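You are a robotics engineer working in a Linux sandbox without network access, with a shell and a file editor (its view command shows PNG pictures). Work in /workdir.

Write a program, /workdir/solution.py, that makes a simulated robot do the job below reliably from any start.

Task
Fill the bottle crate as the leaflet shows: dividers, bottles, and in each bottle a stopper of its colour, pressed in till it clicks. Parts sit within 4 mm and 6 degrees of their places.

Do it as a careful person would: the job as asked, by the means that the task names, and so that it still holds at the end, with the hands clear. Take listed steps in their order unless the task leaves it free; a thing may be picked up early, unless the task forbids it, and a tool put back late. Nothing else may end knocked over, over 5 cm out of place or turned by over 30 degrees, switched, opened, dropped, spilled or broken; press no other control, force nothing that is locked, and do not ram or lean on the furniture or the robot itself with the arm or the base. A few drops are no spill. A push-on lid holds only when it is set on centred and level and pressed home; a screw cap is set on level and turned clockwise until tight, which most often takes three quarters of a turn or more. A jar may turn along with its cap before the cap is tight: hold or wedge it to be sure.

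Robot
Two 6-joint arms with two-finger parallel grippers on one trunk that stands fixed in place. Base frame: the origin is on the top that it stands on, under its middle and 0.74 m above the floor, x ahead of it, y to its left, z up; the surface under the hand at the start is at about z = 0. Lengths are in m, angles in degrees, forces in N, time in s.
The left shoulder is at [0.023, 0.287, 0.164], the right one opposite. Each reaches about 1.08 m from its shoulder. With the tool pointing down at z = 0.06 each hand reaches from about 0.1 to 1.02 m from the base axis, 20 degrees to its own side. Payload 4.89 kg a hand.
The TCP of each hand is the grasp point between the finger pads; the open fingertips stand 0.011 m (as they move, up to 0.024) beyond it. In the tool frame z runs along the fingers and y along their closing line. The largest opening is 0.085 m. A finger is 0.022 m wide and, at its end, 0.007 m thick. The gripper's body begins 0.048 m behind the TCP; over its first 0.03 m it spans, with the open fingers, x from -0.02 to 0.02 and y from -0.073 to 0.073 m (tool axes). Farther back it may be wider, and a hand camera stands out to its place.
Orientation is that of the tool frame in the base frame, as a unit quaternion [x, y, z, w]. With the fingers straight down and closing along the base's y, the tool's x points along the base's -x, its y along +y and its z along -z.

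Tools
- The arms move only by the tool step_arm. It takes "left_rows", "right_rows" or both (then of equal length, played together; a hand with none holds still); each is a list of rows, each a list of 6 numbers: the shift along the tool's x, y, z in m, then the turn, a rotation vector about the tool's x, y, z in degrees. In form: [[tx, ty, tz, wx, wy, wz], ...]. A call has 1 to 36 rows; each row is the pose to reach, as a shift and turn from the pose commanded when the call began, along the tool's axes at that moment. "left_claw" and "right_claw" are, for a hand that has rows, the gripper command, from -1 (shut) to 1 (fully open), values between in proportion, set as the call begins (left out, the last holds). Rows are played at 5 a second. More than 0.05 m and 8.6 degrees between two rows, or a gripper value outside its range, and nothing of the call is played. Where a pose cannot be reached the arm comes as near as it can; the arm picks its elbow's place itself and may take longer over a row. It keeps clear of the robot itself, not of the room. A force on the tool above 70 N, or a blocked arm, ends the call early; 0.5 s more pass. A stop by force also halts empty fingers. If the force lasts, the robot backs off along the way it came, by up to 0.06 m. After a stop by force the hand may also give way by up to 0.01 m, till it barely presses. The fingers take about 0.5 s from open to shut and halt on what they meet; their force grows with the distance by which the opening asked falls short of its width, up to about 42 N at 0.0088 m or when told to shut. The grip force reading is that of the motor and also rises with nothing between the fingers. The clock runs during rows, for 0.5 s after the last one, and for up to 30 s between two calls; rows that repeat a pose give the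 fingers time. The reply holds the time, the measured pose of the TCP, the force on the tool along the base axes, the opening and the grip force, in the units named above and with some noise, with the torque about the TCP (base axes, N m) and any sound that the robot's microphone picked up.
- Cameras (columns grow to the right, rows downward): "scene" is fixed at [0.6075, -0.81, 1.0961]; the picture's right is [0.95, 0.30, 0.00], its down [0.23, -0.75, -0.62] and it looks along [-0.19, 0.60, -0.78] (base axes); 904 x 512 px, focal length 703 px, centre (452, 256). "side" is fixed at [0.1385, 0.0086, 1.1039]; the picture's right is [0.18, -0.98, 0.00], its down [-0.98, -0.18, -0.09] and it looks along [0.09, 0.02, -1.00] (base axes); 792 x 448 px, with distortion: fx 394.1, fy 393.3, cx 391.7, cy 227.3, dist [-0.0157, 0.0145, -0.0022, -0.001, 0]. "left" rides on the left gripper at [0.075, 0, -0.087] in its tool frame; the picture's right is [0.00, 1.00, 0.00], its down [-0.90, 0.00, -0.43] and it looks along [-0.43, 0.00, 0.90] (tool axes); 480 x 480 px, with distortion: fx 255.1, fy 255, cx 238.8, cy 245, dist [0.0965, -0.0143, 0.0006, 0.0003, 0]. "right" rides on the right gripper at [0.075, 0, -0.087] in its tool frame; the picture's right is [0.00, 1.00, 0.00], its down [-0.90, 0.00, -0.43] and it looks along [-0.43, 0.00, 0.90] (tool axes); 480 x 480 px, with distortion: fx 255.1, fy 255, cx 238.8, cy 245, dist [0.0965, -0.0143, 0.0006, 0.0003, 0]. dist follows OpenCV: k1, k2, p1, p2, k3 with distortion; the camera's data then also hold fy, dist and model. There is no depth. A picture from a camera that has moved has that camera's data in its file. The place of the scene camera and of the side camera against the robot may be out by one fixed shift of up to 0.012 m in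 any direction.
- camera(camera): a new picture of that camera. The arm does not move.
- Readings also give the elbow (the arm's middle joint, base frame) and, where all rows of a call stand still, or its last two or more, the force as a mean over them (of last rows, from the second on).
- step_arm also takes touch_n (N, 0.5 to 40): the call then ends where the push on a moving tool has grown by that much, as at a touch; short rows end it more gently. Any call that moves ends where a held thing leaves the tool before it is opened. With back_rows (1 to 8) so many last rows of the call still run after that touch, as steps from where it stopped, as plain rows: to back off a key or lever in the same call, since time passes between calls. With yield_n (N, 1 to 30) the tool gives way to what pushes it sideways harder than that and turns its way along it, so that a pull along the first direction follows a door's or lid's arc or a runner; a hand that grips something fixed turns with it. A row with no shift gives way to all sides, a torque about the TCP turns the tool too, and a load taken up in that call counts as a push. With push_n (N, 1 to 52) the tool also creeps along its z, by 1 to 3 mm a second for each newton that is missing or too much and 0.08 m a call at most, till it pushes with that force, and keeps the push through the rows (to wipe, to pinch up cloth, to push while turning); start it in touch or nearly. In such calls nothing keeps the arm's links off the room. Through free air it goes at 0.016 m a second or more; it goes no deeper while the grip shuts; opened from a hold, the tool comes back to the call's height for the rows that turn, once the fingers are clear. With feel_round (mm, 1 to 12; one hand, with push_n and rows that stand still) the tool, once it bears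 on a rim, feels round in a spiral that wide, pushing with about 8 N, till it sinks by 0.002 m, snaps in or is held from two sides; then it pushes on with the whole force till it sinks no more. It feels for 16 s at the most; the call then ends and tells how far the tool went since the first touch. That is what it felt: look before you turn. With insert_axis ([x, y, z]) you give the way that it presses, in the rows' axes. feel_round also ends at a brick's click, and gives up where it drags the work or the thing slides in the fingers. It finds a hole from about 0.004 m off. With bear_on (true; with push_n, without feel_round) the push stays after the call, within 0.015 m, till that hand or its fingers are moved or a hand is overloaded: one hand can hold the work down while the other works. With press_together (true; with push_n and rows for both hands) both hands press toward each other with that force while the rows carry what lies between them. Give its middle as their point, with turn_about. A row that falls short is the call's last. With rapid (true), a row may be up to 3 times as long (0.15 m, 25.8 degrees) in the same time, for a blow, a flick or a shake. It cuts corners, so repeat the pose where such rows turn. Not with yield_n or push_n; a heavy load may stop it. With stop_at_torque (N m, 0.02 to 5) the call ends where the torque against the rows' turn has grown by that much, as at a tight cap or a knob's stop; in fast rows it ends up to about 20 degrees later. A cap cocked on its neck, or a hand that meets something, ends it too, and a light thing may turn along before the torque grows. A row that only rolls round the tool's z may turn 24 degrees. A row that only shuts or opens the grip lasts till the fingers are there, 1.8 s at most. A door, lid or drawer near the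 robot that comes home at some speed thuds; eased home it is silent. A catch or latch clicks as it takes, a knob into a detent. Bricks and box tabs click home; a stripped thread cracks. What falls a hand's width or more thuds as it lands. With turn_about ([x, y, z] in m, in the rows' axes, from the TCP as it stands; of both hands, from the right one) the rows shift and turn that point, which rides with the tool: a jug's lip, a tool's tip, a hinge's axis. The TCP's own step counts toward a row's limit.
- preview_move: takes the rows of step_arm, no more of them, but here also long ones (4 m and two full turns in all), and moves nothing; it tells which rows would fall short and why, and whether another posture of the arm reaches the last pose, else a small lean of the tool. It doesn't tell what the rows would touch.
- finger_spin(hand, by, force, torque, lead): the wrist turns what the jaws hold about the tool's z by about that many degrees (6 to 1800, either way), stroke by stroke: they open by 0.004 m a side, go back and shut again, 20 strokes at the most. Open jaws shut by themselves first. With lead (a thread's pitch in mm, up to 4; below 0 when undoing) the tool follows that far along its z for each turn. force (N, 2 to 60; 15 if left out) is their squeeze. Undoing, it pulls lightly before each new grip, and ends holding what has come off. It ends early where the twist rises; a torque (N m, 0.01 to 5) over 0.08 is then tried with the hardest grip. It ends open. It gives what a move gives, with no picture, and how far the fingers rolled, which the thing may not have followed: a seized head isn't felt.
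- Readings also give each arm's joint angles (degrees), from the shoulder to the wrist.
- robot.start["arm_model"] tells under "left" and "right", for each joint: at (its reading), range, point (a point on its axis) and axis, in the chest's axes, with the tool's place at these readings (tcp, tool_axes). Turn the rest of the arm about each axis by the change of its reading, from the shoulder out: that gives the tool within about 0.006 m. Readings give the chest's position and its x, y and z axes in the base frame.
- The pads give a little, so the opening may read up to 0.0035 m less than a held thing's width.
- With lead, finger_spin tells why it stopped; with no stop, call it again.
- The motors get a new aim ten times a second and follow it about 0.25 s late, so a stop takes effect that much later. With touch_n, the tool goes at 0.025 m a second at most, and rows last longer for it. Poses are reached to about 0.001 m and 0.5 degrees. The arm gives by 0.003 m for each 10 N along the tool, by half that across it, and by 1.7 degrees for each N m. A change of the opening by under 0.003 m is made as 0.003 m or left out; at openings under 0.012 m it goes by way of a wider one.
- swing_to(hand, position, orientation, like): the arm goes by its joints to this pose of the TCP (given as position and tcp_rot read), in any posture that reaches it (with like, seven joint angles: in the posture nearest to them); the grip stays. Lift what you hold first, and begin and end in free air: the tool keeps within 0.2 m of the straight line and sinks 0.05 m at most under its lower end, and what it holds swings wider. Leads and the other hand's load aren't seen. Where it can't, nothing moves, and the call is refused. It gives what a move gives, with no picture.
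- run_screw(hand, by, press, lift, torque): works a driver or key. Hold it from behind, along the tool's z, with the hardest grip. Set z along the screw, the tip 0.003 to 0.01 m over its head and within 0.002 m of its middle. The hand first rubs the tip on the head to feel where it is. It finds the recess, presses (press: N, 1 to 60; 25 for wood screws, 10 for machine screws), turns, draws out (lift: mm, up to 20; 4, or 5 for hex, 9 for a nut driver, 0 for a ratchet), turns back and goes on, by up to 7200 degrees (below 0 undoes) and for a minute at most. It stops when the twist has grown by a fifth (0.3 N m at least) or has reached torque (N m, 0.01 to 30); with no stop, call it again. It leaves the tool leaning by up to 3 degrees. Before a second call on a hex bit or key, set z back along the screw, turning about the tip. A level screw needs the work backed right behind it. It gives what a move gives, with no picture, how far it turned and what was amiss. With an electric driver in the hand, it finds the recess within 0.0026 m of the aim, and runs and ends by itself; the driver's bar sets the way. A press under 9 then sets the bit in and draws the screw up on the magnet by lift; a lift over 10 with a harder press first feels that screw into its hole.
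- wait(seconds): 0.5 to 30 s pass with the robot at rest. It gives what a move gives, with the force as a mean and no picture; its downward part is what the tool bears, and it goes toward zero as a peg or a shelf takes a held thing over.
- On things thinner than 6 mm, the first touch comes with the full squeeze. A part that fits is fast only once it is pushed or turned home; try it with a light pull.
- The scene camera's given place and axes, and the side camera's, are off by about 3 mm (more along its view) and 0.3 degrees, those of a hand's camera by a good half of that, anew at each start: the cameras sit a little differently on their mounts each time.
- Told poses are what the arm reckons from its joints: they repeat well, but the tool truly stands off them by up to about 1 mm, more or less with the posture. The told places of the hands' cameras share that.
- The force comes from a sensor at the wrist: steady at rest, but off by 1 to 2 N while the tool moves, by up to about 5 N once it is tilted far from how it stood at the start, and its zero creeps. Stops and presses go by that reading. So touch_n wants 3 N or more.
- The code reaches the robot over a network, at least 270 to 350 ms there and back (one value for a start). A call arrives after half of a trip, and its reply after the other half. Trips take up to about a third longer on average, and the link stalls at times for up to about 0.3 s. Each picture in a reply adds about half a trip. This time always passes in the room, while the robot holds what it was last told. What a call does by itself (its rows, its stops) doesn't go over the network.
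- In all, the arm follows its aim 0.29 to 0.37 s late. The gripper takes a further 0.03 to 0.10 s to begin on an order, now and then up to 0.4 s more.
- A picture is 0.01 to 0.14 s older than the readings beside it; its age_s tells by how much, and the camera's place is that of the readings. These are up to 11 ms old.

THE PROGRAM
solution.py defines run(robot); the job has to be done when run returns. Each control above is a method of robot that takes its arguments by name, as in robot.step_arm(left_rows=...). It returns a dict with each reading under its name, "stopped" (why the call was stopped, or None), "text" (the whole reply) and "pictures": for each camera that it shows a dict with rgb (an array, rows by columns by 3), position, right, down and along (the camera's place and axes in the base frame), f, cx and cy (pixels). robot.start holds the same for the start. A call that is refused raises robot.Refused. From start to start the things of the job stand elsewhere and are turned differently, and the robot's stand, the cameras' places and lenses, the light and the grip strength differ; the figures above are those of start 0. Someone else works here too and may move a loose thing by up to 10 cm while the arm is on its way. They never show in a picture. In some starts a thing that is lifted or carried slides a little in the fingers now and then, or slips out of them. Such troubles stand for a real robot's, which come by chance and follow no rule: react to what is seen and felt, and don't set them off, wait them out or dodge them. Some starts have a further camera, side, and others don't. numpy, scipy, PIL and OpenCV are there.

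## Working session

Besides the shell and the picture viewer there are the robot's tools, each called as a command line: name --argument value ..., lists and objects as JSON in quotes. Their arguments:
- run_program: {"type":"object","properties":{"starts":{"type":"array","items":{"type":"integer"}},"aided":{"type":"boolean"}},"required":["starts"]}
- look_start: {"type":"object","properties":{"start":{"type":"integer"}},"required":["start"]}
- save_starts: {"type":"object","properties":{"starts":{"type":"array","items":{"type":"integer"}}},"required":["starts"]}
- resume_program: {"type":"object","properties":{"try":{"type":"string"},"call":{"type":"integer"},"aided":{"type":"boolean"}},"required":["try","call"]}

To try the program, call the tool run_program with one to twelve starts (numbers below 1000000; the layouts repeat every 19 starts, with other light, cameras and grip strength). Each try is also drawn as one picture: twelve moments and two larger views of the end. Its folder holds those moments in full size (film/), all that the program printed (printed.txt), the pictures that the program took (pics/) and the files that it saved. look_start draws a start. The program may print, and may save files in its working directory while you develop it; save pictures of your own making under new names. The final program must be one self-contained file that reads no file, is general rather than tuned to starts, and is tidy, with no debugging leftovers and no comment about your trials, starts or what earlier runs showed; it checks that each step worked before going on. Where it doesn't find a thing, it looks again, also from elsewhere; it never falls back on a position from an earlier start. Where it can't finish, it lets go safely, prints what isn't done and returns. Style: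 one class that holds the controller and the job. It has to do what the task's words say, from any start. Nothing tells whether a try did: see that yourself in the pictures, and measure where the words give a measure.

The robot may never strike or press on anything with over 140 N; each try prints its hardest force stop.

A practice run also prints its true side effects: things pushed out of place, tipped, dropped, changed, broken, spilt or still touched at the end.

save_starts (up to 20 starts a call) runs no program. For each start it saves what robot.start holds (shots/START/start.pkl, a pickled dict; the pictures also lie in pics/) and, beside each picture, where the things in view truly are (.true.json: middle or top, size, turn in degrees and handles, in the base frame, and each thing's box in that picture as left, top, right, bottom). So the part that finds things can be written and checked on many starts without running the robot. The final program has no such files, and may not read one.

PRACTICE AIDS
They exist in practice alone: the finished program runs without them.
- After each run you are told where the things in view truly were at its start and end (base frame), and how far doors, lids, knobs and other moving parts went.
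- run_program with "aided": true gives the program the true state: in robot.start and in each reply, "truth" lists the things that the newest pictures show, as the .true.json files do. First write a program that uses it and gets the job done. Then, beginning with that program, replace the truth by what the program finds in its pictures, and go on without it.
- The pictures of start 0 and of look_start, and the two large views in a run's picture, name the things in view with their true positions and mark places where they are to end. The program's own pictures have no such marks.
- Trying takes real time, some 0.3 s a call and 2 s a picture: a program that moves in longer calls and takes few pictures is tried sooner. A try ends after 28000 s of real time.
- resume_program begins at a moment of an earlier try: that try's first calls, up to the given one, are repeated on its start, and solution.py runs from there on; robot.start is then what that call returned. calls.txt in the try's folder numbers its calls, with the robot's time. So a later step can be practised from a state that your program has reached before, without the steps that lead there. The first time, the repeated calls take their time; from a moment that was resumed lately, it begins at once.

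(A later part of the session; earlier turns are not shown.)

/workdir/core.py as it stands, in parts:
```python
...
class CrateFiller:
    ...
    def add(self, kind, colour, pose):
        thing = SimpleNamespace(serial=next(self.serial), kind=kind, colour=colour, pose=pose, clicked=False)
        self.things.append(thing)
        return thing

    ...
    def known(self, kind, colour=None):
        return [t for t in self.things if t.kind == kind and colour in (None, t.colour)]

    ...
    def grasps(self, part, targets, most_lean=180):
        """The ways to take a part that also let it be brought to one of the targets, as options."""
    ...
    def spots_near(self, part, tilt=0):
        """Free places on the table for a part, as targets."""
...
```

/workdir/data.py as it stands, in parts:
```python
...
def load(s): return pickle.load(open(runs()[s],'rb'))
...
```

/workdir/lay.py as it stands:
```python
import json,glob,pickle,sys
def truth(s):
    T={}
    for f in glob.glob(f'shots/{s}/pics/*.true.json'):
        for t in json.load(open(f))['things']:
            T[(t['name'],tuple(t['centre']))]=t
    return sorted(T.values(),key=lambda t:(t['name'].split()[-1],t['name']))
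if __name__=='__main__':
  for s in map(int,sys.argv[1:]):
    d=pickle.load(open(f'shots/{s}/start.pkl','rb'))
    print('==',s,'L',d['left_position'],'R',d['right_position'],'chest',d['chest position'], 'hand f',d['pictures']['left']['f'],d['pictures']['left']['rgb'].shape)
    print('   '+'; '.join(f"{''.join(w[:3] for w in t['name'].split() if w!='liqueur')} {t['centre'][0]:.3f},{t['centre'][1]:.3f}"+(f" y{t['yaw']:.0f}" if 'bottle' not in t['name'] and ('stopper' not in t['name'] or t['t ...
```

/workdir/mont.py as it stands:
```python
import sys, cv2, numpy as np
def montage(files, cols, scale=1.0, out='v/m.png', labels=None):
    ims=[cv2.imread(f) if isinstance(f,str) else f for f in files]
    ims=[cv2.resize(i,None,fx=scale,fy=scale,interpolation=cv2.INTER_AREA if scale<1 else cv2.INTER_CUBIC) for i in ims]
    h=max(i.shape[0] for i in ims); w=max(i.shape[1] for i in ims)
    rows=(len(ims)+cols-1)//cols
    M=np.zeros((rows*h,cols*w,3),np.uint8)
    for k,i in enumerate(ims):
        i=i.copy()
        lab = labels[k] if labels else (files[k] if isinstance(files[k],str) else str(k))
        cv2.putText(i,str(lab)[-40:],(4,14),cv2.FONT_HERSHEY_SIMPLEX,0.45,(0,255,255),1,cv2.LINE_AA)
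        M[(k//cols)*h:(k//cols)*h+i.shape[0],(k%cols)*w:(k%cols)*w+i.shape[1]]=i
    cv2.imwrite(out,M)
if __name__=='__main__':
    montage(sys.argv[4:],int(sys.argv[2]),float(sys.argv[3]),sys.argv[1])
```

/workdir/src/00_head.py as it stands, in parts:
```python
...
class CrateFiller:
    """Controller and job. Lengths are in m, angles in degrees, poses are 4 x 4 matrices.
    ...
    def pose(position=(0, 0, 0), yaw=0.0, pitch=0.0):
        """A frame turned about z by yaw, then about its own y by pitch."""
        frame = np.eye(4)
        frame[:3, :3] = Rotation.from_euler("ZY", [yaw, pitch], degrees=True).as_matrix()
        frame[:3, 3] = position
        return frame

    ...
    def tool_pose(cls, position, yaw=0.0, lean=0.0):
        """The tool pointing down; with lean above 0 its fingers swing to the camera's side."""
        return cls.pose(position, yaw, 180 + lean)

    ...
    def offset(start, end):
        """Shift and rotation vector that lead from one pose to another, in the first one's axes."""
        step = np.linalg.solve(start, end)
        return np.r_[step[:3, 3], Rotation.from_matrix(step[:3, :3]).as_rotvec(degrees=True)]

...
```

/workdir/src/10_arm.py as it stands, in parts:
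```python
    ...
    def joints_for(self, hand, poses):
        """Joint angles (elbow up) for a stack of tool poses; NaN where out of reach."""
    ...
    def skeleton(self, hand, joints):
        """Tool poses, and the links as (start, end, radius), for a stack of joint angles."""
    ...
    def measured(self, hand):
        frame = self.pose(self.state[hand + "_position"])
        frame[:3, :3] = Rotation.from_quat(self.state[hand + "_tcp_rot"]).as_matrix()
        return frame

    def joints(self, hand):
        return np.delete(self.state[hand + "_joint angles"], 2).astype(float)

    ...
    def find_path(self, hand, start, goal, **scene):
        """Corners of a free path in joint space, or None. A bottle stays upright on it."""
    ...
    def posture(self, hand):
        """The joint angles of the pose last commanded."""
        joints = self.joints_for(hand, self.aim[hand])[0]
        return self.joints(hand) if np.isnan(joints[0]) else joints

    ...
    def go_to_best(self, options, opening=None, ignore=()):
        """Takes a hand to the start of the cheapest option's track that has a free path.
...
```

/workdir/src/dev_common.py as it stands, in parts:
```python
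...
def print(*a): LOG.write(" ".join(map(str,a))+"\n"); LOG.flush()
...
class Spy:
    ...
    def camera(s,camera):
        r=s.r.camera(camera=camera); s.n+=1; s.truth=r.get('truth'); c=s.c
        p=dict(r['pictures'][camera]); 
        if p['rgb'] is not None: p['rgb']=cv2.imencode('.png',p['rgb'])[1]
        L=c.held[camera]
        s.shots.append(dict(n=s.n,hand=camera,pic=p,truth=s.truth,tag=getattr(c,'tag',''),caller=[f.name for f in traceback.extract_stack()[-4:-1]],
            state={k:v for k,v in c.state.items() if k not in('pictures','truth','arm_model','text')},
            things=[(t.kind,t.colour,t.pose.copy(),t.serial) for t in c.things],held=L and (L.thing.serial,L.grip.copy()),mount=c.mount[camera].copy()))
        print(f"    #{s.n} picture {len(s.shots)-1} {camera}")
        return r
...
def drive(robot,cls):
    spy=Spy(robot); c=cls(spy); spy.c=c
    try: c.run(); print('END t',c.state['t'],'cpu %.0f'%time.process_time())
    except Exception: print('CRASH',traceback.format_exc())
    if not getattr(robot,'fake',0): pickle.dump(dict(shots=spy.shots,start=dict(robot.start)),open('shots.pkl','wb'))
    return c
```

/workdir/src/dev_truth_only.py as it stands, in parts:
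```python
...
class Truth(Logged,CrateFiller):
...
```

run_program --starts '[1,0,3]' --aided true

```text
start 1: the program ran to its end; ended at 616 s after 304 calls; force stops 0; side effects: none; picture: runs/008_start1/film.png
truly, at the start (base frame, m): slotted divider middle [0.523, -0.112, 0.044], turned -5.0 degrees; slotted divider middle [0.519, -0.168, 0.044], turned -5.0 degrees; cream liqueur bottle middle [0.208, -0.076, 0.075], turned -72.0 degrees; cream liqueur bottle middle [0.235, 0.33, 0.075], turned 3.0 degrees; red liqueur bottle middle [0.419, 0.319, 0.075], turned 69.0 degrees; red liqueur bottle middle [0.178, 0.382, 0.075], turned 176.0 degrees; green liqueur bottle middle [0.324, 0.29, 0.075], turned -178.0 degrees; green liqueur bottle middle [0.217, 0.147, 0.075], turned 85.0 degrees; cream stopper middle [0.385, -0.059, 0.015], turned -160.0 degrees; cream stopper middle [0.52, -0.259, 0.015], turned -161.0 degrees; red stopper middle [0.213, 0.021, 0.015], turned 131.0 degrees; red stopper middle [0.609, -0.033, 0.015], turned -74.0 degrees; green stopper middle [0.099, -0.113, 0.015], turned -15.0 degrees; green stopper middle [0.486, 0.109, 0.015], turned 135.0 degrees; leaflet middle [0.636, 0.218, 0.133], turned -85.0 degrees; divider rack middle [0.521, -0.14, 0.013], turned -5.0 degrees
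truly, at the end (base frame, m): slotted divider middle [0.36, 0.122, 0.04], turned -180.0 degrees; slotted divider middle [0.36, 0.059, 0.04], turned 0.0 degrees; cream liqueur bottle middle [0.392, 0.152, 0.083], turned -30.0 degrees; cream liqueur bottle middle [0.33, 0.153, 0.083], turned -29.0 degrees; red liqueur bottle middle [0.392, 0.091, 0.083], turned 30.0 degrees; red liqueur bottle middle [0.332, 0.091, 0.083], turned -180.0 degrees; green liqueur bottle middle [0.33, 0.029, 0.083], turned 165.0 degrees; green liqueur bottle middle [0.393, 0.028, 0.083], turned 45.0 degrees; cream stopper middle [0.392, 0.152, 0.159], turned -136.0 degrees; cream stopper middle [0.542, -0.221, 0.015], turned 122.0 degrees; red stopper middle [0.213, 0.021, 0.015], turned 131.0 degrees; red stopper middle [0.609, -0.033, 0.015], turned -74.0 degrees; green stopper middle [0.099, -0.113, 0.015], turned -15.0 degrees; green stopper middle [0.486, 0.109, 0.015], turned 135.0 degrees

start 0: the program ran to its end; ended at 360 s after 170 calls; force stops 0; side effects: none; picture: runs/008_start0/film.png
truly, at the start (base frame, m): slotted divider middle [0.569, -0.204, 0.044], turned -28.0 degrees; slotted divider middle [0.543, -0.254, 0.044], turned -28.0 degrees; cream liqueur bottle middle [0.354, 0.149, 0.075], turned -31.0 degrees; cream liqueur bottle middle [0.482, 0.242, 0.075], turned -45.0 degrees; red liqueur bottle middle [0.185, 0.103, 0.075], turned 0.0 degrees; red liqueur bottle middle [0.518, -0.087, 0.075], turned 8.0 degrees; green liqueur bottle middle [0.096, 0.117, 0.075], turned 156.0 degrees; green liqueur bottle middle [0.196, 0.394, 0.075], turned 75.0 degrees; cream stopper middle [0.161, -0.057, 0.015], turned 79.0 degrees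; cream stopper middle [0.157, -0.165, 0.015], turned -65.0 degrees; red stopper middle [0.362, -0.148, 0.015], turned -15.0 degrees; red stopper middle [0.28, -0.414, 0.013], turned 177.0 degrees; green stopper middle [0.434, -0.353, 0.015], turned -148.0 degrees; green stopper middle [0.136, -0.108, 0.015], turned -95.0 degrees; divider rack middle [0.556, -0.229, 0.013], turned -28.0 degrees; leaflet middle [0.674, 0.11, 0.133], turned -90.0 degrees
truly, at the end (base frame, m): slotted divider middle [0.36, -0.041, 0.04], turned 0.0 degrees; slotted divider middle [0.36, 0.021, 0.04], turned 0.0 degrees; cream liqueur bottle middle [0.391, 0.054, 0.083], turned -45.0 degrees; cream liqueur bottle middle [0.473, 0.144, 0.025], turned -12.0 degrees; red liqueur bottle middle [0.185, 0.103, 0.075], turned 0.0 degrees; red liqueur bottle middle [0.518, -0.087, 0.075], turned 8.0 degrees; green liqueur bottle middle [0.096, 0.117, 0.075], turned 156.0 degrees; green liqueur bottle middle [0.196, 0.394, 0.075], turned 75.0 degrees; cream stopper middle [0.161, -0.057, 0.015], turned 79.0 degrees; cream stopper middle [0.157, -0.165, 0.015], turned -65.0 degrees; red stopper middle [0.362, -0.148, 0.015], turned -15.0 degrees; red stopper middle [0.28, -0.414, 0.013], turned 177.0 degrees; green stopper middle [0.434, -0.353, 0.015], turned -148.0 degrees; green stopper middle [0.136, -0.108, 0.015], turned -95.0 degrees; leaflet middle [0.674, 0.11, 0.133], turned -90.0 degrees; bottle crate middle [0.36, -0.01, 0.035], turned -90.0 degrees

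start 3: the program ran to its end; ended at 468 s after 220 calls; force stops 0; side effects: none; picture: runs/008_start3/film.png
truly, at the start (base frame, m): slotted divider middle [0.415, -0.205, 0.044], turned 9.0 degrees; slotted divider middle [0.424, -0.261, 0.044], turned 9.0 degrees; cream liqueur bottle middle [0.332, 0.193, 0.075], turned 10.0 degrees; cream liqueur bottle middle [0.398, 0.319, 0.075], turned 125.0 degrees; red liqueur bottle middle [0.188, -0.002, 0.075], turned -19.0 degrees; red liqueur bottle middle [0.5, 0.101, 0.075], turned 72.0 degrees; green liqueur bottle middle [0.218, 0.11, 0.075], turned 38.0 degrees; green liqueur bottle middle [0.207, 0.3, 0.075], turned -61.0 degrees; cream stopper middle [0.337, -0.333, 0.015], turned 99.0 degrees; cream stopper middle [0.385, -0.478, 0.015], turned -125.0 degrees; red stopper middle [0.342, -0.185, 0.015], turned -169.0 degrees; red stopper middle [0.155, -0.069, 0.015], turned 4.0 degrees; green stopper middle [0.2, -0.388, 0.015], turned -123.0 degrees; green stopper middle [0.483, -0.109, 0.015], turned -160.0 degrees; leaflet middle [0.648, 0.143, 0.133], turned -91.0 degrees; bottle crate middle [0.36, -0.01, 0.035], turned -90.0 degrees
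truly, at the end (base frame, m): slotted divider middle [0.36, 0.021, 0.04], turned 0.0 degrees; slotted divider middle [0.361, -0.041, 0.04], turned 0.0 degrees; cream liqueur bottle middle [0.391, 0.051, 0.083], turned 1.0 degrees; cream liqueur bottle middle [0.328, 0.052, 0.083], turned 120.0 degrees; red liqueur bottle middle [0.392, -0.011, 0.083], turned -30.0 degrees; red liqueur bottle middle [0.328, -0.01, 0.083], turned 90.0 degrees; green liqueur bottle middle [0.391, -0.072, 0.083], turned 15.0 degrees; green liqueur bottle middle [0.328, -0.071, 0.083], turned -106.0 degrees; cream stopper middle [0.391, 0.051, 0.159], turned 150.0 degrees; cream stopper middle [0.328, 0.052, 0.159], turned -44.0 degrees; red stopper middle [0.342, -0.185, 0.015], turned -169.0 degrees; red stopper middle [0.392, -0.011, 0.159], turned 14.0 degrees; green stopper middle [0.2, -0.388, 0.015], turned -123.0 degrees; green stopper middle [0.483, -0.109, 0.015], turned -160.0 degrees
```

```bash
cd /workdir && grep -n -A62 "^STEP divider None \[-" runs/008_start1/log.txt | cut -c1-230 | grep -v new | head -48; for s in 0 1 3; do echo == $s; grep -n "Trying\|MOVED\|SLID\|Not done\|CRASH\|END\|heard" runs/008_start$s/log.txt | cut -c1-330 | uniq -f1 | head -16; done
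```

```text
35:STEP divider None [-0.031, 0.0] cpu 2
36-  pick
37-    #17 t40.2 l n26 {'left_claw': -0.48} [0.5477, -0.1144, 0.1481] e [-0.2, 0.2, -0.1, 0.0, 0.1, 0.2] F [0.1, 0.1, 0.5] w 0.0224 
38-    #18 picture 8 left
39-  measure divider [0.523, -0.112, 0.012] True
40-    #19 t42.1 l n2 {} [0.5481, -0.1145, 0.1277] e [0.2, 0.3, -0.7, 0.0, 0.1, 0.2] F [-0.3, 0.4, 0.5] w 0.0224 
41-    #20 t45.0 l n10 {'touch_n': 5} [0.5479, -0.1142, 0.0781] e [-0.0, 0.0, -0.1, 0.0, 0.1, 0.2] F [0.1, 0.0, -0.3] w 0.0224 
42-    #21 t46.8 l n3 {'left_claw': -1.0} [0.5478, -0.1142, 0.0781] e [-0.1, 0.0, -0.1, 0.0, 0.1, 0.2] F [-0.1, 0.0, 0.1] w 0.0061 
43-    #22 t48.5 l n4 {} [0.5482, -0.1144, 0.1084] e [0.3, 0.2, -0.4, 0.0, 0.1, 0.2] F [0.4, 0.0, -1.5] w 0.0061 
44-  insert
45-    #23 t52.6 l n16 {} [0.385, 0.1213, 0.1654] e [-0.0, -0.3, 0.6, 0.2, 0.1, -0.0] F [0.4, 0.1, -0.7] w 0.0061 
46-    #24 picture 9 left
47-  measure crate [0.36, 0.09, 0.0] True
48-  load offset [0.5, -2.0, 0.5] tilt 0
49-    #25 t54.8 l n3 {} [0.3845, 0.1232, 0.1428] e [0.0, -0.2, -0.4, 0.2, 0.0, -0.0] F [0.2, 0.6, -0.3] w 0.0061 
50-    #26 t58.1 l n13 {'touch_n': 4} [0.385, 0.1222, 0.1327] e [0.5, 0.8, -3.3, 0.1, 0.0, -0.0] F [0.3, -0.4, 0.5] w 0.0061 stopped in row 13 (left hand): the force on the tool changed by as much as was asked; the commanded pose 
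51-Trying again: the divider stopped 59 mm above its seat.
52-    #27 t59.5 l n2 {} [0.3841, 0.1231, 0.1664] e [-0.9, -0.9, -0.4, 0.1, 0.0, -0.0] F [0.0, 0.2, -0.6] w 0.0061 
53-  insert
54-    #28 t65.6 l n26 {} [0.3349, 0.1196, 0.1652] e [0.6, 0.6, 0.2, 0.0, -0.1, 0.2] F [0.6, 0.4, -1.1] w 0.0061 
55-    #29 picture 10 left
56-  SLID slotted divider [0.3594, 0.1218, 0.0997] -> [0.358, 0.119, 0.099] tilt 0 yaw 180.0
57-  measure crate [0.36, 0.09, 0.0] True
58-  load offset [-1.4, -2.8, -0.7] tilt 0
59-    #30 t67.6 l n3 {} [0.337, 0.1223, 0.1432] e [-0.1, 0.5, -0.0, 0.0, 0.0, 0.2] F [0.0, 0.3, -0.4] w 0.0061 
60-    #31 t71.4 l n14 {'touch_n': 4} [0.3366, 0.1219, 0.1324] e [0.3, 0.1, -2.2, 0.0, -0.1, 0.2] F [0.2, 0.5, -0.5] w 0.0061 stopped in row 14 (left hand): the force on the tool changed by as much as was asked; the commanded pose
61-Trying again: the divider stopped 58 mm above its seat.
62-    #32 t72.8 l n2 {} [0.3363, 0.1226, 0.165] e [0.3, 0.7, 0.4, 0.0, 0.1, 0.0] F [0.3, 0.1, -1.3] w 0.0061 
63-  insert
64-    #33 t74.5 l n4 {} [0.3367, 0.123, 0.1663] e [0.2, 1.2, -0.1, 0.0, 0.0, -0.3] F [0.1, -0.4, -1.1] w 0.0061 
65-    #34 picture 11 left
66-  measure crate [0.36, 0.09, 0.0] True
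67-  load offset [0.2, 0.3, 0.0] tilt 0
68-    #35 t76.6 l n3 {} [0.337, 0.1227, 0.1429] e [-0.1, 0.9, 0.3, -0.0, 0.0, -0.3] F [0.4, 0.4, -0.3] w 0.0061 
69-    #36 t80.3 l n14 {'touch_n': 4} [0.3368, 0.1224, 0.1304] e [0.1, 0.6, -0.2, 0.1, -0.1, -0.2] F [0.2, -0.4, 0.3] w 0.0061 
70-    #37 t83.8 l n13 {'touch_n': 4} [0.3366, 0.1221, 0.0797] e [0.3, 0.3, -0.5, -0.0, 0.0, -0.3] F [0.2, 0.3, -0.1] w 0.0061 
71-    #38 t86.5 l n8 {'touch_n': 4} [0.3367, 0.1219, 0.0739] e [0.2, 0.1, -2.7, -0.0, 0.0, -0.3] F [0.4, 0.7, 0.2] w 0.0061 stopped in row 8 (left hand): the force on the tool changed by as much as was asked; the commanded pose n
72-    #39 t88.2 l n3 {'left_claw': -0.48} [0.3367, 0.1219, 0.0739] e [-0.0, 0.0, -0.0, -0.0, -0.0, 0.0] F [0.6, 0.7, 0.1] w 0.022 
73-    #40 t90.2 l n5 {} [0.3365, 0.1226, 0.144] e [0.2, 0.7, -0.1, -0.0, -0.0, 0.0] F [0.2, 0.2, -0.6] w 0.022 
74-    #41 picture 12 left
75-  measure divider [0.36, 0.122, 0.008] True
76-STEP divider None [0.031, 0.0] cpu 3
77-  pick
78-    #42 t93.7 l n10 {'left_claw': -0.48} [0.4939, -0.1658, 0.1484] e [0.2, 0.0, -0.4, 0.0, 0.1, -0.1] F [0.5, 0.4, -0.5] w 0.022 
79-    #43 picture 13 left
80-  measure divider [0.519, -0.168, 0.012] True
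81-    #44 t95.5 l n2 {} [0.4941, -0.166, 0.1274] e [-0.0, -0.2, -0.4, 0.1, 0.1, -0.1] F [-0.2, 0.2, 0.0] w 0.022 
82-    #45 t98.4 l n10 {'touch_n': 5} [0.4939, -0.1659, 0.0792] e [0.2, -0.1, -1.2, 0.1, 0.1, -0.1] F [-0.5, 0.1, -0.1] w 0.022 
== 0
110:Trying again: the bottle slipped out of the fingers.
123:Trying again: the fingers did not close on the bottle.
257:Not done: cream bottle.
259:END t 359.8 cpu 9
== 1
51:Trying again: the divider stopped 59 mm above its seat.
56:  SLID slotted divider [0.3594, 0.1218, 0.0997] -> [0.358, 0.119, 0.099] tilt 0 yaw 180.0
61:Trying again: the divider stopped 58 mm above its seat.
242:Trying again: the stopper slipped out of the fingers.
271:    #175 t382.3 r n8 {'push_n': 32} [0.3926, 0.153, 0.198] e [-0.6, -1.0, 1.7, 0.5, -0.1, 0.0] F [-1.8, -2.9, 30.4] w 0.0 heard: snap
281:Trying again: the fingers did not close on the stopper.
287:  MOVED cream stopper [0.5437, -0.2348, 0.0057] -> [0.576, -0.227, 0.015] tilt 90 yaw -172.0
300:  SLID cream stopper [0.6002, -0.3191, 0.0561] -> [0.601, -0.319, 0.055] tilt 90 yaw -179.0
319:  SLID cream stopper [0.6001, -0.3183, 0.0407] -> [0.592, -0.306, 0.055] tilt 90 yaw -60.0
326:  MOVED cream stopper [0.6005, -0.3198, 0.0004] -> [0.6, -0.319, 0.015] tilt 90 yaw -60.0
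339:  SLID cream stopper [0.6, -0.3199, 0.0394] -> [0.586, -0.312, 0.055] tilt 90 yaw -30.0
346:  MOVED cream stopper [0.5997, -0.3203, -0.0001] -> [0.586, -0.312, 0.015] tilt 90 yaw -30.0
359:  SLID cream stopper [0.5796, -0.3197, 0.0554] -> [0.58, -0.321, 0.055] tilt 89 yaw -44.0
378:  SLID cream stopper [0.5798, -0.3192, 0.0552] -> [0.58, -0.32, 0.055] tilt 90 yaw -45.0
397:  SLID cream stopper [0.5796, -0.3189, 0.0547] -> [0.58, -0.319, 0.055] tilt 90 yaw -45.0
404:  MOVED cream stopper [0.5802, -0.3199, 0.0148] -> [0.578, -0.317, 0.015] tilt 90 yaw -45.0
== 3
240:    #158 t339.5 r n8 {'push_n': 22} [0.3914, 0.0501, 0.1982] e [-0.1, -0.1, 1.2, 0.1, -0.3, -0.0] F [-1.1, -2.1, 21.5] w 0.0 heard: snap
268:    #178 t383.5 r n8 {'push_n': 22} [0.328, 0.0531, 0.198] e [-0.2, 0.1, 1.5, 0.1, -0.2, 0.0] F [0.5, -2.2, 21.2] w 0.0 heard: snap
297:    #199 t426.1 r n8 {'push_n': 32} [0.3916, -0.0102, 0.198] e [-0.6, -0.3, 1.4, 0.1, -0.2, -0.0] F [-2.4, -2.8, 30.9] w 0.0 heard: snap
303:Trying again: the left arm did not get where it was sent: None.
351:Not done: red stopper.
353:END t 468.3 cpu 16
```

View /workdir/runs/008_start0/film.png

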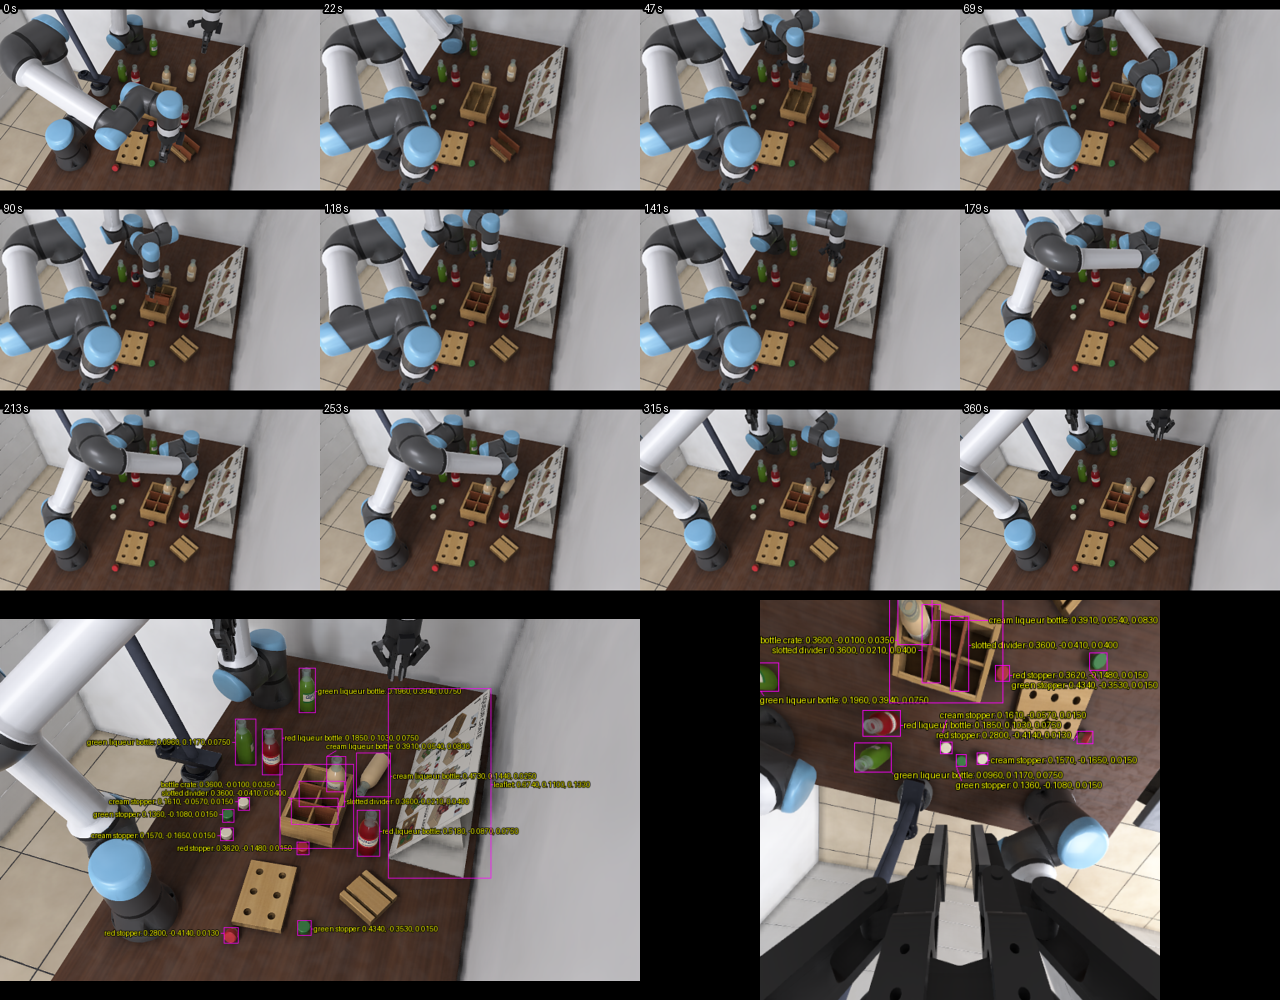

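```bash
cd /workdir && sed -n 98,116p runs/008_start0/log.txt | cut -c1-420; echo; sed -n 230,250p runs/008_start1/log.txt | cut -c1-420; echo; sed -n 299,322p runs/008_start3/log.txt | cut -c1-420; cat runs/008_start0/printed.txt | head; sed -n 62,70p runs/008_start0/calls.txt | cut -c1-200
```

```text
  measure bottle [0.391, 0.054, 0.008] True
STEP bottle cream [-0.062, -0.031] cpu 3
  pick
    #60 t135.9 l n7 {'left_claw': 0.08} [0.4813, 0.2426, 0.2125] e [0.1, 0.9, 0.6, -0.2, 0.4, -0.2] F [0.3, -0.4, -0.2] w 0.0464 
    #61 picture 16 left
  measure bottle [0.482, 0.242, 0.0] True
    #62 t138.1 l n2 {} [0.4814, 0.2424, 0.193] e [0.1, 0.7, 0.6, -0.2, 0.3, -0.0] F [0.3, 0.1, 0.6] w 0.0464 
    #63 t141.2 l n10 {'touch_n': 5} [0.4813, 0.2422, 0.147] e [0.4, 0.6, 1.1, -0.2, 0.3, -0.0] F [0.2, 0.0, 0.0] w 0.0464 
    #64 t143.1 l n3 {'left_claw': -1.0} [0.4813, 0.2422, 0.1474] e [0.4, 0.6, 0.7, -0.4, 0.3, -0.1] F [-0.4, -0.2, -0.3] w 0.0292 
    #65 t144.6 l n2 {} [0.4809, 0.2421, 0.1673] e [0.7, 0.8, 0.8, -0.2, 0.3, -0.0] F [0.2, 0.1, -3.7] w 0.0292 
  insert
    #66 t146.9 l n26 {} [0.4897, 0.2418, 0.3055] e [-204.3, 141.7, -55.4, -0.0, 0.1, -30.2] F [-0.2, -0.3, -0.1] w 0.0 stopped in row 7 (left hand): the held thing left the tool; the commanded pose is now the measured one
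Trying again: the bottle slipped out of the fingers.
    #67 t148.8 l n3 {'left_claw': -0.67} [0.4897, 0.2416, 0.3056] e [0.1, -0.1, -0.1, 0.0, -0.0, 0.0] F [0.0, -0.3, -0.3] w 0.0139 
    #68 t152.8 l n9 {} [0.2181, 0.2393, 0.4101] e [-0.5, 0.0, -0.0, 0.2, 0.2, 0.2] F [0.6, -0.1, -0.3] w 0.0139 
    #69 t159.6 r n27 {'right_claw': 1.0} [0.4578, 0.3003, 0.3709] e [1.3, -2.0, -0.5, -0.2, -0.0, -0.1] F [0.4, -0.2, 0.2] w 0.0852 
    #70 picture 17 right
  new cream liqueur bottle [0.473, 0.144, 0.025] 90
  pick

  measure bottle [0.33, 0.029, 0.008] True
STEP stopper cream [-0.062, 0.031] cpu 6
  pick
    #148 t331.4 r n15 {'right_claw': 0.08} [0.5204, -0.2589, 0.0943] e [-0.1, -0.4, -0.2, -0.2, -0.0, 0.0] F [0.2, 0.3, -0.1] w 0.0464 
    #149 picture 34 right
  measure stopper [0.52, -0.259, 0.0] True
    #150 t333.0 r n1 {} [0.5203, -0.2588, 0.0777] e [-0.2, -0.3, -0.1, -0.2, -0.0, 0.0] F [0.3, 0.0, 0.3] w 0.0464 
    #151 t335.5 r n8 {'touch_n': 5} [0.5206, -0.2588, 0.0389] e [-0.2, -0.6, 0.2, -0.2, -0.0, 0.0] F [0.2, 0.6, 0.0] w 0.0464 
    #152 t337.2 r n3 {'right_claw': -1.0} [0.5206, -0.2587, 0.0391] e [-0.3, -0.6, 0.0, -0.2, -0.0, 0.0] F [-0.3, 0.3, 0.0] w 0.0296 
    #153 t338.7 r n3 {} [0.5206, -0.2585, 0.0646] e [-0.5, -0.6, -0.5, 0.0, 0.0, 0.0] F [0.2, 0.2, 0.0] w 0.0296 
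  insert
    #154 t340.6 r n19 {} [0.5341, -0.1606, 0.1033] e [322.1, 118.9, 143.8, -0.1, 0.2, 30.8] F [-0.3, -0.1, -0.3] w 0.0 stopped in row 5 (right hand): the held thing left the tool; the commanded pose is now the measured one
Trying again: the stopper slipped out of the fingers.
    #155 t342.3 r n3 {'right_claw': -0.67} [0.534, -0.1605, 0.1031] e [-0.1, 0.1, 0.2, 0.0, -0.2, -0.0] F [0.1, -0.2, -0.3] w 0.0141 
  pick
    #156 t344.6 r n6 {'right_claw': 0.08} [0.3863, -0.0778, 0.0912] e [0.3, 0.3, 0.4, -0.2, 0.2, -0.1] F [0.0, -0.5, 0.5] w 0.046 
    #157 picture 35 right
  new cream stopper [0.531, -0.238, 0.013] 61
  measure stopper [0.385, -0.059, 0.0] True
    #158 t346.3 r n1 {} [0.3859, -0.0735, 0.0754] e [0.2, 0.4, 0.3, 0.1, -0.0, -0.2] F [-0.7, -0.3, 1.3] w 0.046 
    #159 t348.8 r n8 {'touch_n': 5} [0.3856, -0.0634, 0.0386] e [-0.0, -0.2, -0.1, 0.1, -0.0, -0.2] F [-0.5, 0.0, 1.2] w 0.046 

STEP stopper red [0.0, -0.031] cpu 8
  pick
    #201 t431.8 r n8 {} [0.4994, -0.1633, 0.3819] e [-0.4, 0.2, -0.7, 0.1, 0.1, 0.3] F [0.7, -0.1, 0.7] w 0.0 
    #202 t434.8 l n36 {'left_claw': 0.08} [-0.07, 0.0953, 0.6061] e [118.5, -250.9, -655.2, 29.3, -38.2, -70.7] F [-0.2, -0.6, -1.0] w 0.0465 
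Trying again: the left arm did not get where it was sent: None.
  pick
    #203 t437.9 r n7 {} [0.358, -0.1997, 0.5469] e [-1.0, 1.5, -1.5, 0.1, 0.1, 0.3] F [0.8, -0.3, 0.4] w 0.0 
    #204 t441.0 l n36 {'left_claw': 0.08} [-0.0271, 0.0746, 0.6204] e [159.9, -233.2, -634.1, 8.4, -37.4, -31.8] F [0.5, -0.2, -0.7] w 0.0465 
Trying again: the left arm did not get where it was sent: None.
  pick
    #205 t445.6 r n15 {} [-0.1208, -0.2612, 0.4121] e [-0.9, -0.6, -2.0, -0.1, 0.3, -0.1] F [0.2, 0.1, 1.0] w 0.0 
    #206 t446.8 l n20 {'left_claw': 0.08} [-0.0272, 0.0747, 0.6204] e [159.8, -233.3, -634.2, 8.5, -37.4, -31.9] F [0.1, -0.2, -0.9] w 0.0465 
Trying again: the left arm did not get where it was sent: None.
  pick
    #207 t448.3 l n20 {'left_claw': 0.08} [-0.0272, 0.0747, 0.6204] e [159.8, -233.3, -634.2, 8.5, -37.4, -31.9] F [0.4, -0.2, -0.7] w 0.0465 
Trying again: the left arm did not get where it was sent: None.
  pick
    #208 t449.9 l n20 {'left_claw': 0.08} [-0.0272, 0.0747, 0.6204] e [159.8, -233.3, -634.2, 8.5, -37.4, -31.9] F [0.3, -0.1, -0.9] w 0.0465 
Trying again: the left arm did not get where it was sent: None.
  pick
    #209 t451.4 l n20 {'left_claw': 0.08} [-0.0272, 0.0747, 0.6204] e [159.8, -233.3, -634.2, 8.5, -37.4, -31.9] F [0.6, -0.2, -0.5] w 0.0465 
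Trying again: the left arm did not get where it was sent: None.
  pick
    #210 t452.9 l n20 {'left_claw': 0.08} [-0.0272, 0.0747, 0.6204] e [159.8, -233.3, -634.2, 8.5, -37.4, -31.9] F [0.3, -0.3, -0.5] w 0.0465 
62 138.1 s step_arm
63 141.2 s step_arm
64 143.1 s step_arm
65 144.6 s step_arm
66 146.9 s step_arm
67 148.8 s step_arm
68 152.8 s step_arm
69 159.6 s step_arm
70 160.0 s camera
```

```bash
cd /workdir
cat > t_path.py <<'EOF'
import pickle,numpy as np,solution as S
from types import SimpleNamespace as NS
d=pickle.load(open('runs/008_start3/shots.pkl','rb')); x=d['shots'][-1]
c=S.Truth(NS(start=d['start'])); c.state=x['state']; c.walls=np.array([.79,.65])
for k,col,P,_ in x['things']: c.add(k,col,P)
c.aim={h:c.measured(h) for h in c.HANDS}
print(c.joints('left'),c.joints('right'))
part=[t for t in c.known('stopper','red') if t.pose[2,2]<0][0]
sp=c.spots_near(part,90); print([np.round(s.pose[:2,3],2) for s in sp[::8]])
o=sorted(c.grasps(part,sp),key=lambda o:o.cost)
for p in o[:5]: print(p.hand,round(p.cost,2),np.round(c.joints_for(p.hand,p.track[0])),np.round(p.track[0][:3,3],3),np.round(p.track[0][:3,2],2))
h='left';q=c.joints_for(h,o[0].track[0])[0]
path=c.find_path(h,c.posture(h),q,opening=.046,other=None); print(np.round(path)); print(np.round(c.skeleton(h,path)[0][:,:3,3],2))
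EOF
python3 t_path.py; grep -n "#201" -B12 runs/008_start3/log.txt | grep " l " | tail -2; grep " l n" runs/008_start3/log.txt | sed -n '/#202/{x;p;x};h' | cut -c1-150
```

```text
    #124 t265.4 l n33 {} [-0.1577, 0.122, 0.5445] e [0.4, 0.7, 0.9, 0.0, 0.3, -0.2] F [0.5, -0.1, -0.2] w 0.0853 Traceback (most recent call last):
  File "/workdir/t_path.py", line 3, in <module>
    d=pickle.load(open('runs/008_start3/shots.pkl','rb')); x=d['shots'][-1]
                  ~~~~^^^^^^^^^^^^^^^^^^^^^^^^^^^^^^^^^^
FileNotFoundError: [Errno 2] No such file or directory: 'runs/008_start3/shots.pkl'
```

```bash
cd /workdir && ls -la runs/008_start*/ | cut -c1-100 | head -40; ls runs/008_start3/pics | head -5; ls runs/008_start3/pics | wc -l; cat runs/008_start3/pics/$(ls runs/008_start3/pics | grep json | sed -n 9p) | head -c 700; tail -3 runs/008_start3/log.txt | cut -c1-200; ls -la runs/007_start1/shots.pkl
```

```text
runs/008_start0/:
total 1468
drwxr-xr-x  4 agent agent    4096 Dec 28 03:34 .
drwxr-xr-x 22 agent agent    4096 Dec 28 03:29 ..
-rw-r--r--  1 agent agent    3352 Jan  1  1970 calls.txt
drwxr-xr-x  2 agent agent    4096 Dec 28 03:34 film
-rw-r--r--  1 agent agent 1394029 Jan  1  1970 film.png
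-rw-r--r--  1 agent agent   21642 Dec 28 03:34 log.txt
drwxr-xr-x  2 agent agent    4096 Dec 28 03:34 pics
-rw-r--r--  1 agent agent       0 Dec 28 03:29 printed.txt
-rw-r--r--  1 agent agent   55943 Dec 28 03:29 solution.py

runs/008_start1/:
total 1580
drwxr-xr-x  4 agent agent    4096 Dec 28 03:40 .
drwxr-xr-x 22 agent agent    4096 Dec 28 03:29 ..
-rw-r--r--  1 agent agent    6093 Jan  1  1970 calls.txt
drwxr-xr-x  2 agent agent    4096 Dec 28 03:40 film
-rw-r--r--  1 agent agent 1488402 Jan  1  1970 film.png
-rw-r--r--  1 agent agent   40596 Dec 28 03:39 log.txt
drwxr-xr-x  2 agent agent    4096 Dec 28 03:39 pics
-rw-r--r--  1 agent agent       0 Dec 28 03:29 printed.txt
-rw-r--r--  1 agent agent   55943 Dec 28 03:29 solution.py

runs/008_start3/:
total 1476
drwxr-xr-x  4 agent agent    4096 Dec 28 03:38 .
drwxr-xr-x 22 agent agent    4096 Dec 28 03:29 ..
-rw-r--r--  1 agent agent    4375 Jan  1  1970 calls.txt
drwxr-xr-x  2 agent agent    4096 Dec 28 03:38 film
-rw-r--r--  1 agent agent 1391828 Jan  1  1970 film.png
-rw-r--r--  1 agent agent   30018 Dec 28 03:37 log.txt
drwxr-xr-x  2 agent agent    4096 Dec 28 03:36 pics
-rw-r--r--  1 agent agent       0 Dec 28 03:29 printed.txt
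-rw-r--r--  1 agent agent   55943 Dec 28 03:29 solution.py
000_left.json
000_left.png
000_right.json
000_right.png
000_scene.json
90
{"position": [0.3157, 0.4874, 0.4783], "right": [0.9394, 0.3429, 0.0014], "down": [0.3411, -0.935, 0.097], "along": [0.0345, -0.0906, -0.9953], "f": 255.1, "cx": 238.8, "cy": 245.0, "fy": 255.0, "dist": [0.0965, -0.0143, 0.0006, 0.0003, 0], "model": "radial", "age_s": 0.028}Not done: red stopper.
    #220 t468.3 l n4 {} [0.0194, 0.0531, 0.5451] e [-0.1, -0.2, 0.3, -0.0, -0.3, -0.1] F [-0.7, -0.6, -0.8] w 0.0465 
END t 468.3 cpu 16
-rw-r--r-- 1 agent agent 19848281 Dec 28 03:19 runs/007_start1/shots.pkl
```

```bash
cd /workdir && cat src/dev_probe.py; cat runs/006_start0/printed.txt runs/006_start0/log.txt 2>/dev/null | cut -c1-420 | head -24; cat anaprobe.py | head -30
```

```text
import pickle
def run(robot):
    c=CrateFiller(robot); c.walls=np.array([0.79,0.64])
    out=[]
    rng=np.random.default_rng(1)
    h='right'
    c.travel(h,c.tool_pose([0.42,-0.35,0.3],0))
    for i in range(150):
        z=rng.choice([0.04,0.09,0.15,0.22,0.32]); yaw=rng.uniform(-140,140); lean=rng.choice([0,0,0,-25,25]); 
        kind=i%5
        if kind<3: a=np.array([0.42,-0.35,z]); b=np.array([0.10,-0.35,z])
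        elif kind==3: a=np.array([0.3,-0.1,z]); b=np.array([0.0,-0.0,z]); yaw=yaw*0.7+45
        else: a=np.array([0.36,0.15,min(z,0.22)]); b=np.array([0.05,0.28,min(z,0.22)]); yaw=yaw*0.7+45
        poses=[c.tool_pose(a+(b-a)*t,yaw,lean) for t in np.linspace(0,1,36)]
        try: r=robot.preview_move(right_rows=[c.offset(c.aim[h],p).tolist() for p in poses])
        except robot.Refused as e: r=dict(text='refused '+str(e))
        out.append(dict(kind=kind,poses=poses,text=r['text'],z=z,yaw=yaw,lean=lean))
    pickle.dump(dict(out=out,state=c.state,start=robot.start),open('probe.pkl','wb'))
import pickle,glob,re,numpy as np
from types import SimpleNamespace
from core import CrateFiller
d=pickle.load(open(sorted(glob.glob('runs/*/probe.pkl'))[-1],'rb'))
c=CrateFiller(SimpleNamespace(start=d['start'])); c.state=d['state']; c.walls=np.array([9,9])
R=[]
for o in d['out']:
    m=re.search(r'\(row (\d+): ([^;]*);',o['text'])
    q=c.joints_for('right',o['poses']); cl=c.clearance('right',q)
    if not m: R.append((o['kind'],o['z'],round(o['yaw']),o['lean'],'ok',round(cl.min(),3))); continue
    i=int(m.group(1))-1
    body,tool,links=c.arm_spheres('right',q[i],0.085) if not np.isnan(q[i,0]) else (None,None,None)
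    if body is None: R.append((o['kind'],o['z'],round(o['yaw']),o['lean'],m.group(2)[-14:],'nan',i)); continue
    g=[round(float(c.gap_to_link(tool,*l)[0]),3) for l in links[:3]]+[round(float(c.gap_to_link(body[:,-8:],*l)[0]),3) for l in links[:3]]
    p=o['poses'][i][:2,3]-c.foot['right'][:2]
    R.append((o['kind'] if o['kind']>2 else 0,o['z'],round(o['yaw']),o['lean'],m.group(2)[-10:],round(float(cl[i]),3),'r',round(float(np.hypot(*p)),3),np.round(q[i]).astype(int).tolist(),g if o['kind']<3 else o['poses'][i][:2,3].round(2)))
for r in sorted(R,key=lambda r:(r[0],r[3],r[1],r[2])):
    if r[0] in(0,) and r[3]!=0 and abs(r[2])>60: continue
    print(*r)
```

```bash
cd /workdir && python3 - <<'EOF'
import pickle,re,collections
d=pickle.load(open('runs/006_start0/probe.pkl','rb'))
seen=collections.Counter()
for o in d['out']:
    k=re.sub(r'[-\d.]+','#',o['text'])[:130]
    if not seen[k]: print(repr(o['text'][:520]))
    seen[k]+=1
    if len(seen)>4: break
EOF
sed -i "s/if not getattr(robot,'fake',0)/if getattr(robot,'fake',0)!=1/; s/if p\['rgb'\] is not None: p\['rgb'\]=cv2.imencode('.png',p\['rgb'\])\[1\]/p['rgb']=None/" src/dev_common.py
python3 - <<'EOF'
import cv2,glob
from mont import montage
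import os
os.chdir('/workdir')
montage(['shots/3/pics/000_scene.png','shots/5/pics/000_scene.png','shots/9/pics/000_scene.png',sorted(glob.glob('runs/008_start3/film/*'))[11]],2,0.8,'v/m.png')
EOF
```

```text
"right hand would fall short: row 24, 25, 26, 27, 28, 29, 30, 31, 32, 33, 34, 35, 36 (row 24: the arm would meet the robot's body; short by 0.012 m and 0.0 degrees; no clear posture reaches the last pose from here)"
"right hand would fall short: row 16, 17, 18, 19, 20, 21, 22, 23, 24, 25, 26, 27, 28, 29, 30, 31, 32, 33, 34, 35, 36 (row 16: the arm would meet the robot's body; short by 0.006 m and 0.0 degrees; no clear posture reaches the last pose from here)"
"right hand would fall short: row 18, 19, 20, 21, 22, 23, 24, 25, 26, 27, 28, 29, 30, 31, 32, 33, 34, 35, 36 (row 18: the arm would meet the robot's body; short by 0.008 m and 0.0 degrees; no clear posture reaches the last pose from here)"
"right hand would fall short: row 29, 30, 31, 32, 33, 34, 35, 36 (row 29: the arm would meet the robot's body; short by 0.007 m and 0.0 degrees; no clear posture reaches the last pose from here; it does with the tool turned by [-27.0, 10.0, 9.0] degrees about the base axes)"
'right hand would fall short: row 24, 25, 26, 27, 28, 29, 30, 31, 32, 33, 34, 35, 36 (row 24: the arm would meet the other arm; short by 0.012 m and 0.0 degrees; no clear posture reaches the last pose from here)'
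```

View /workdir/v/m.png

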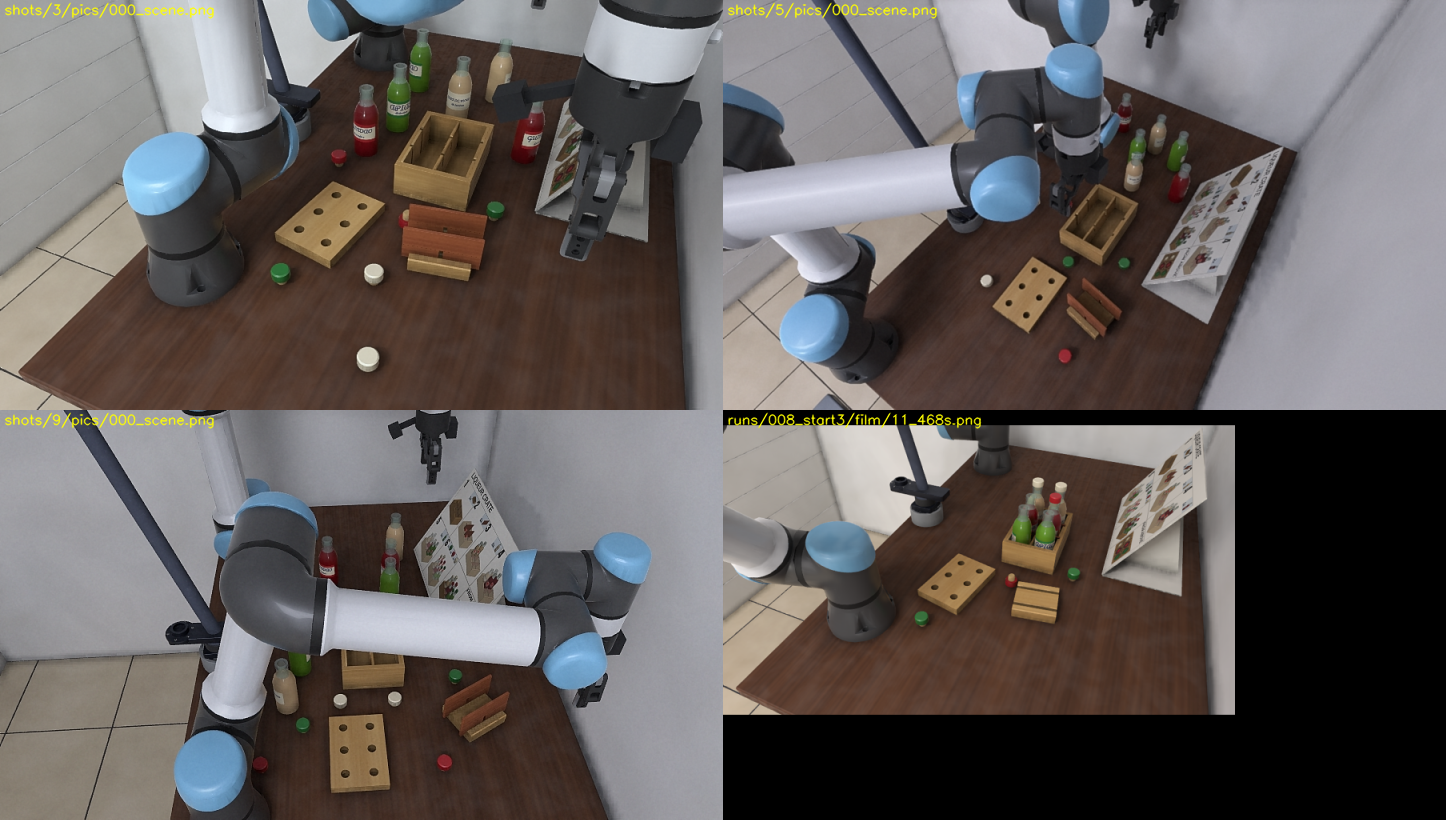

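```bash
cd /workdir && cat > src/dev_probe.py <<'EOF'

import pickle
def run(robot):
    c=CrateFiller(robot); c.walls=np.array([0.79,0.66])
    out=[]; rng=np.random.default_rng(int(robot.start['left_position'][0]*1e4))
    def go(h,P): return c.go_to_best([SimpleNamespace(hand=h,track=P[None],cost=0)])
    go('left',c.tool_pose([0.42,0.3,0.38],0)); go('right',c.tool_pose([0.42,-0.3,0.38],0))
    for i in range(420):
        if i==260:
            go('right',c.tool_pose([0.4,-0.1,0.38],90,35)); 
        h=c.HANDS[i%2] if i<260 else 'left'
        q0=c.posture(h)
        while True:
            if i>=260: p=np.array([0.4,-0.1,0.38])+rng.normal(size=3)*0.06
            elif i%8<4: p=[rng.uniform(-0.2,0.25),rng.uniform(-0.25,0.25),rng.uniform(0.05,0.65)]
            else: p=[rng.uniform(0,0.35),rng.choice([-1,1])*rng.uniform(0.2,0.55),rng.uniform(0.03,0.3)]
            q=c.joints_for(h,c.tool_pose(p,rng.uniform(-180,180),rng.choice([0,0,30,-30,50,-50,70])))[0]
            if not np.isnan(q[0]) and np.abs(q-q0).max()<200: break
        Q=np.linspace(q0,q,37)[1:]; poses=c.skeleton(h,Q)[0]
        try: r=robot.preview_move(**{h+'_rows':[c.offset(c.aim[h],p).tolist() for p in poses]})
        except robot.Refused as e: r=dict(text='refused '+str(e))
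        out.append(dict(hand=h,Q=Q,text=r['text'],state={k:v for k,v in c.state.items() if k not in('pictures','truth')}))
    pickle.dump(dict(out=out,start=robot.start,keys=list(r)),open('probe.pkl','wb'))
EOF
./mk probe
```

```text
(no output)
```

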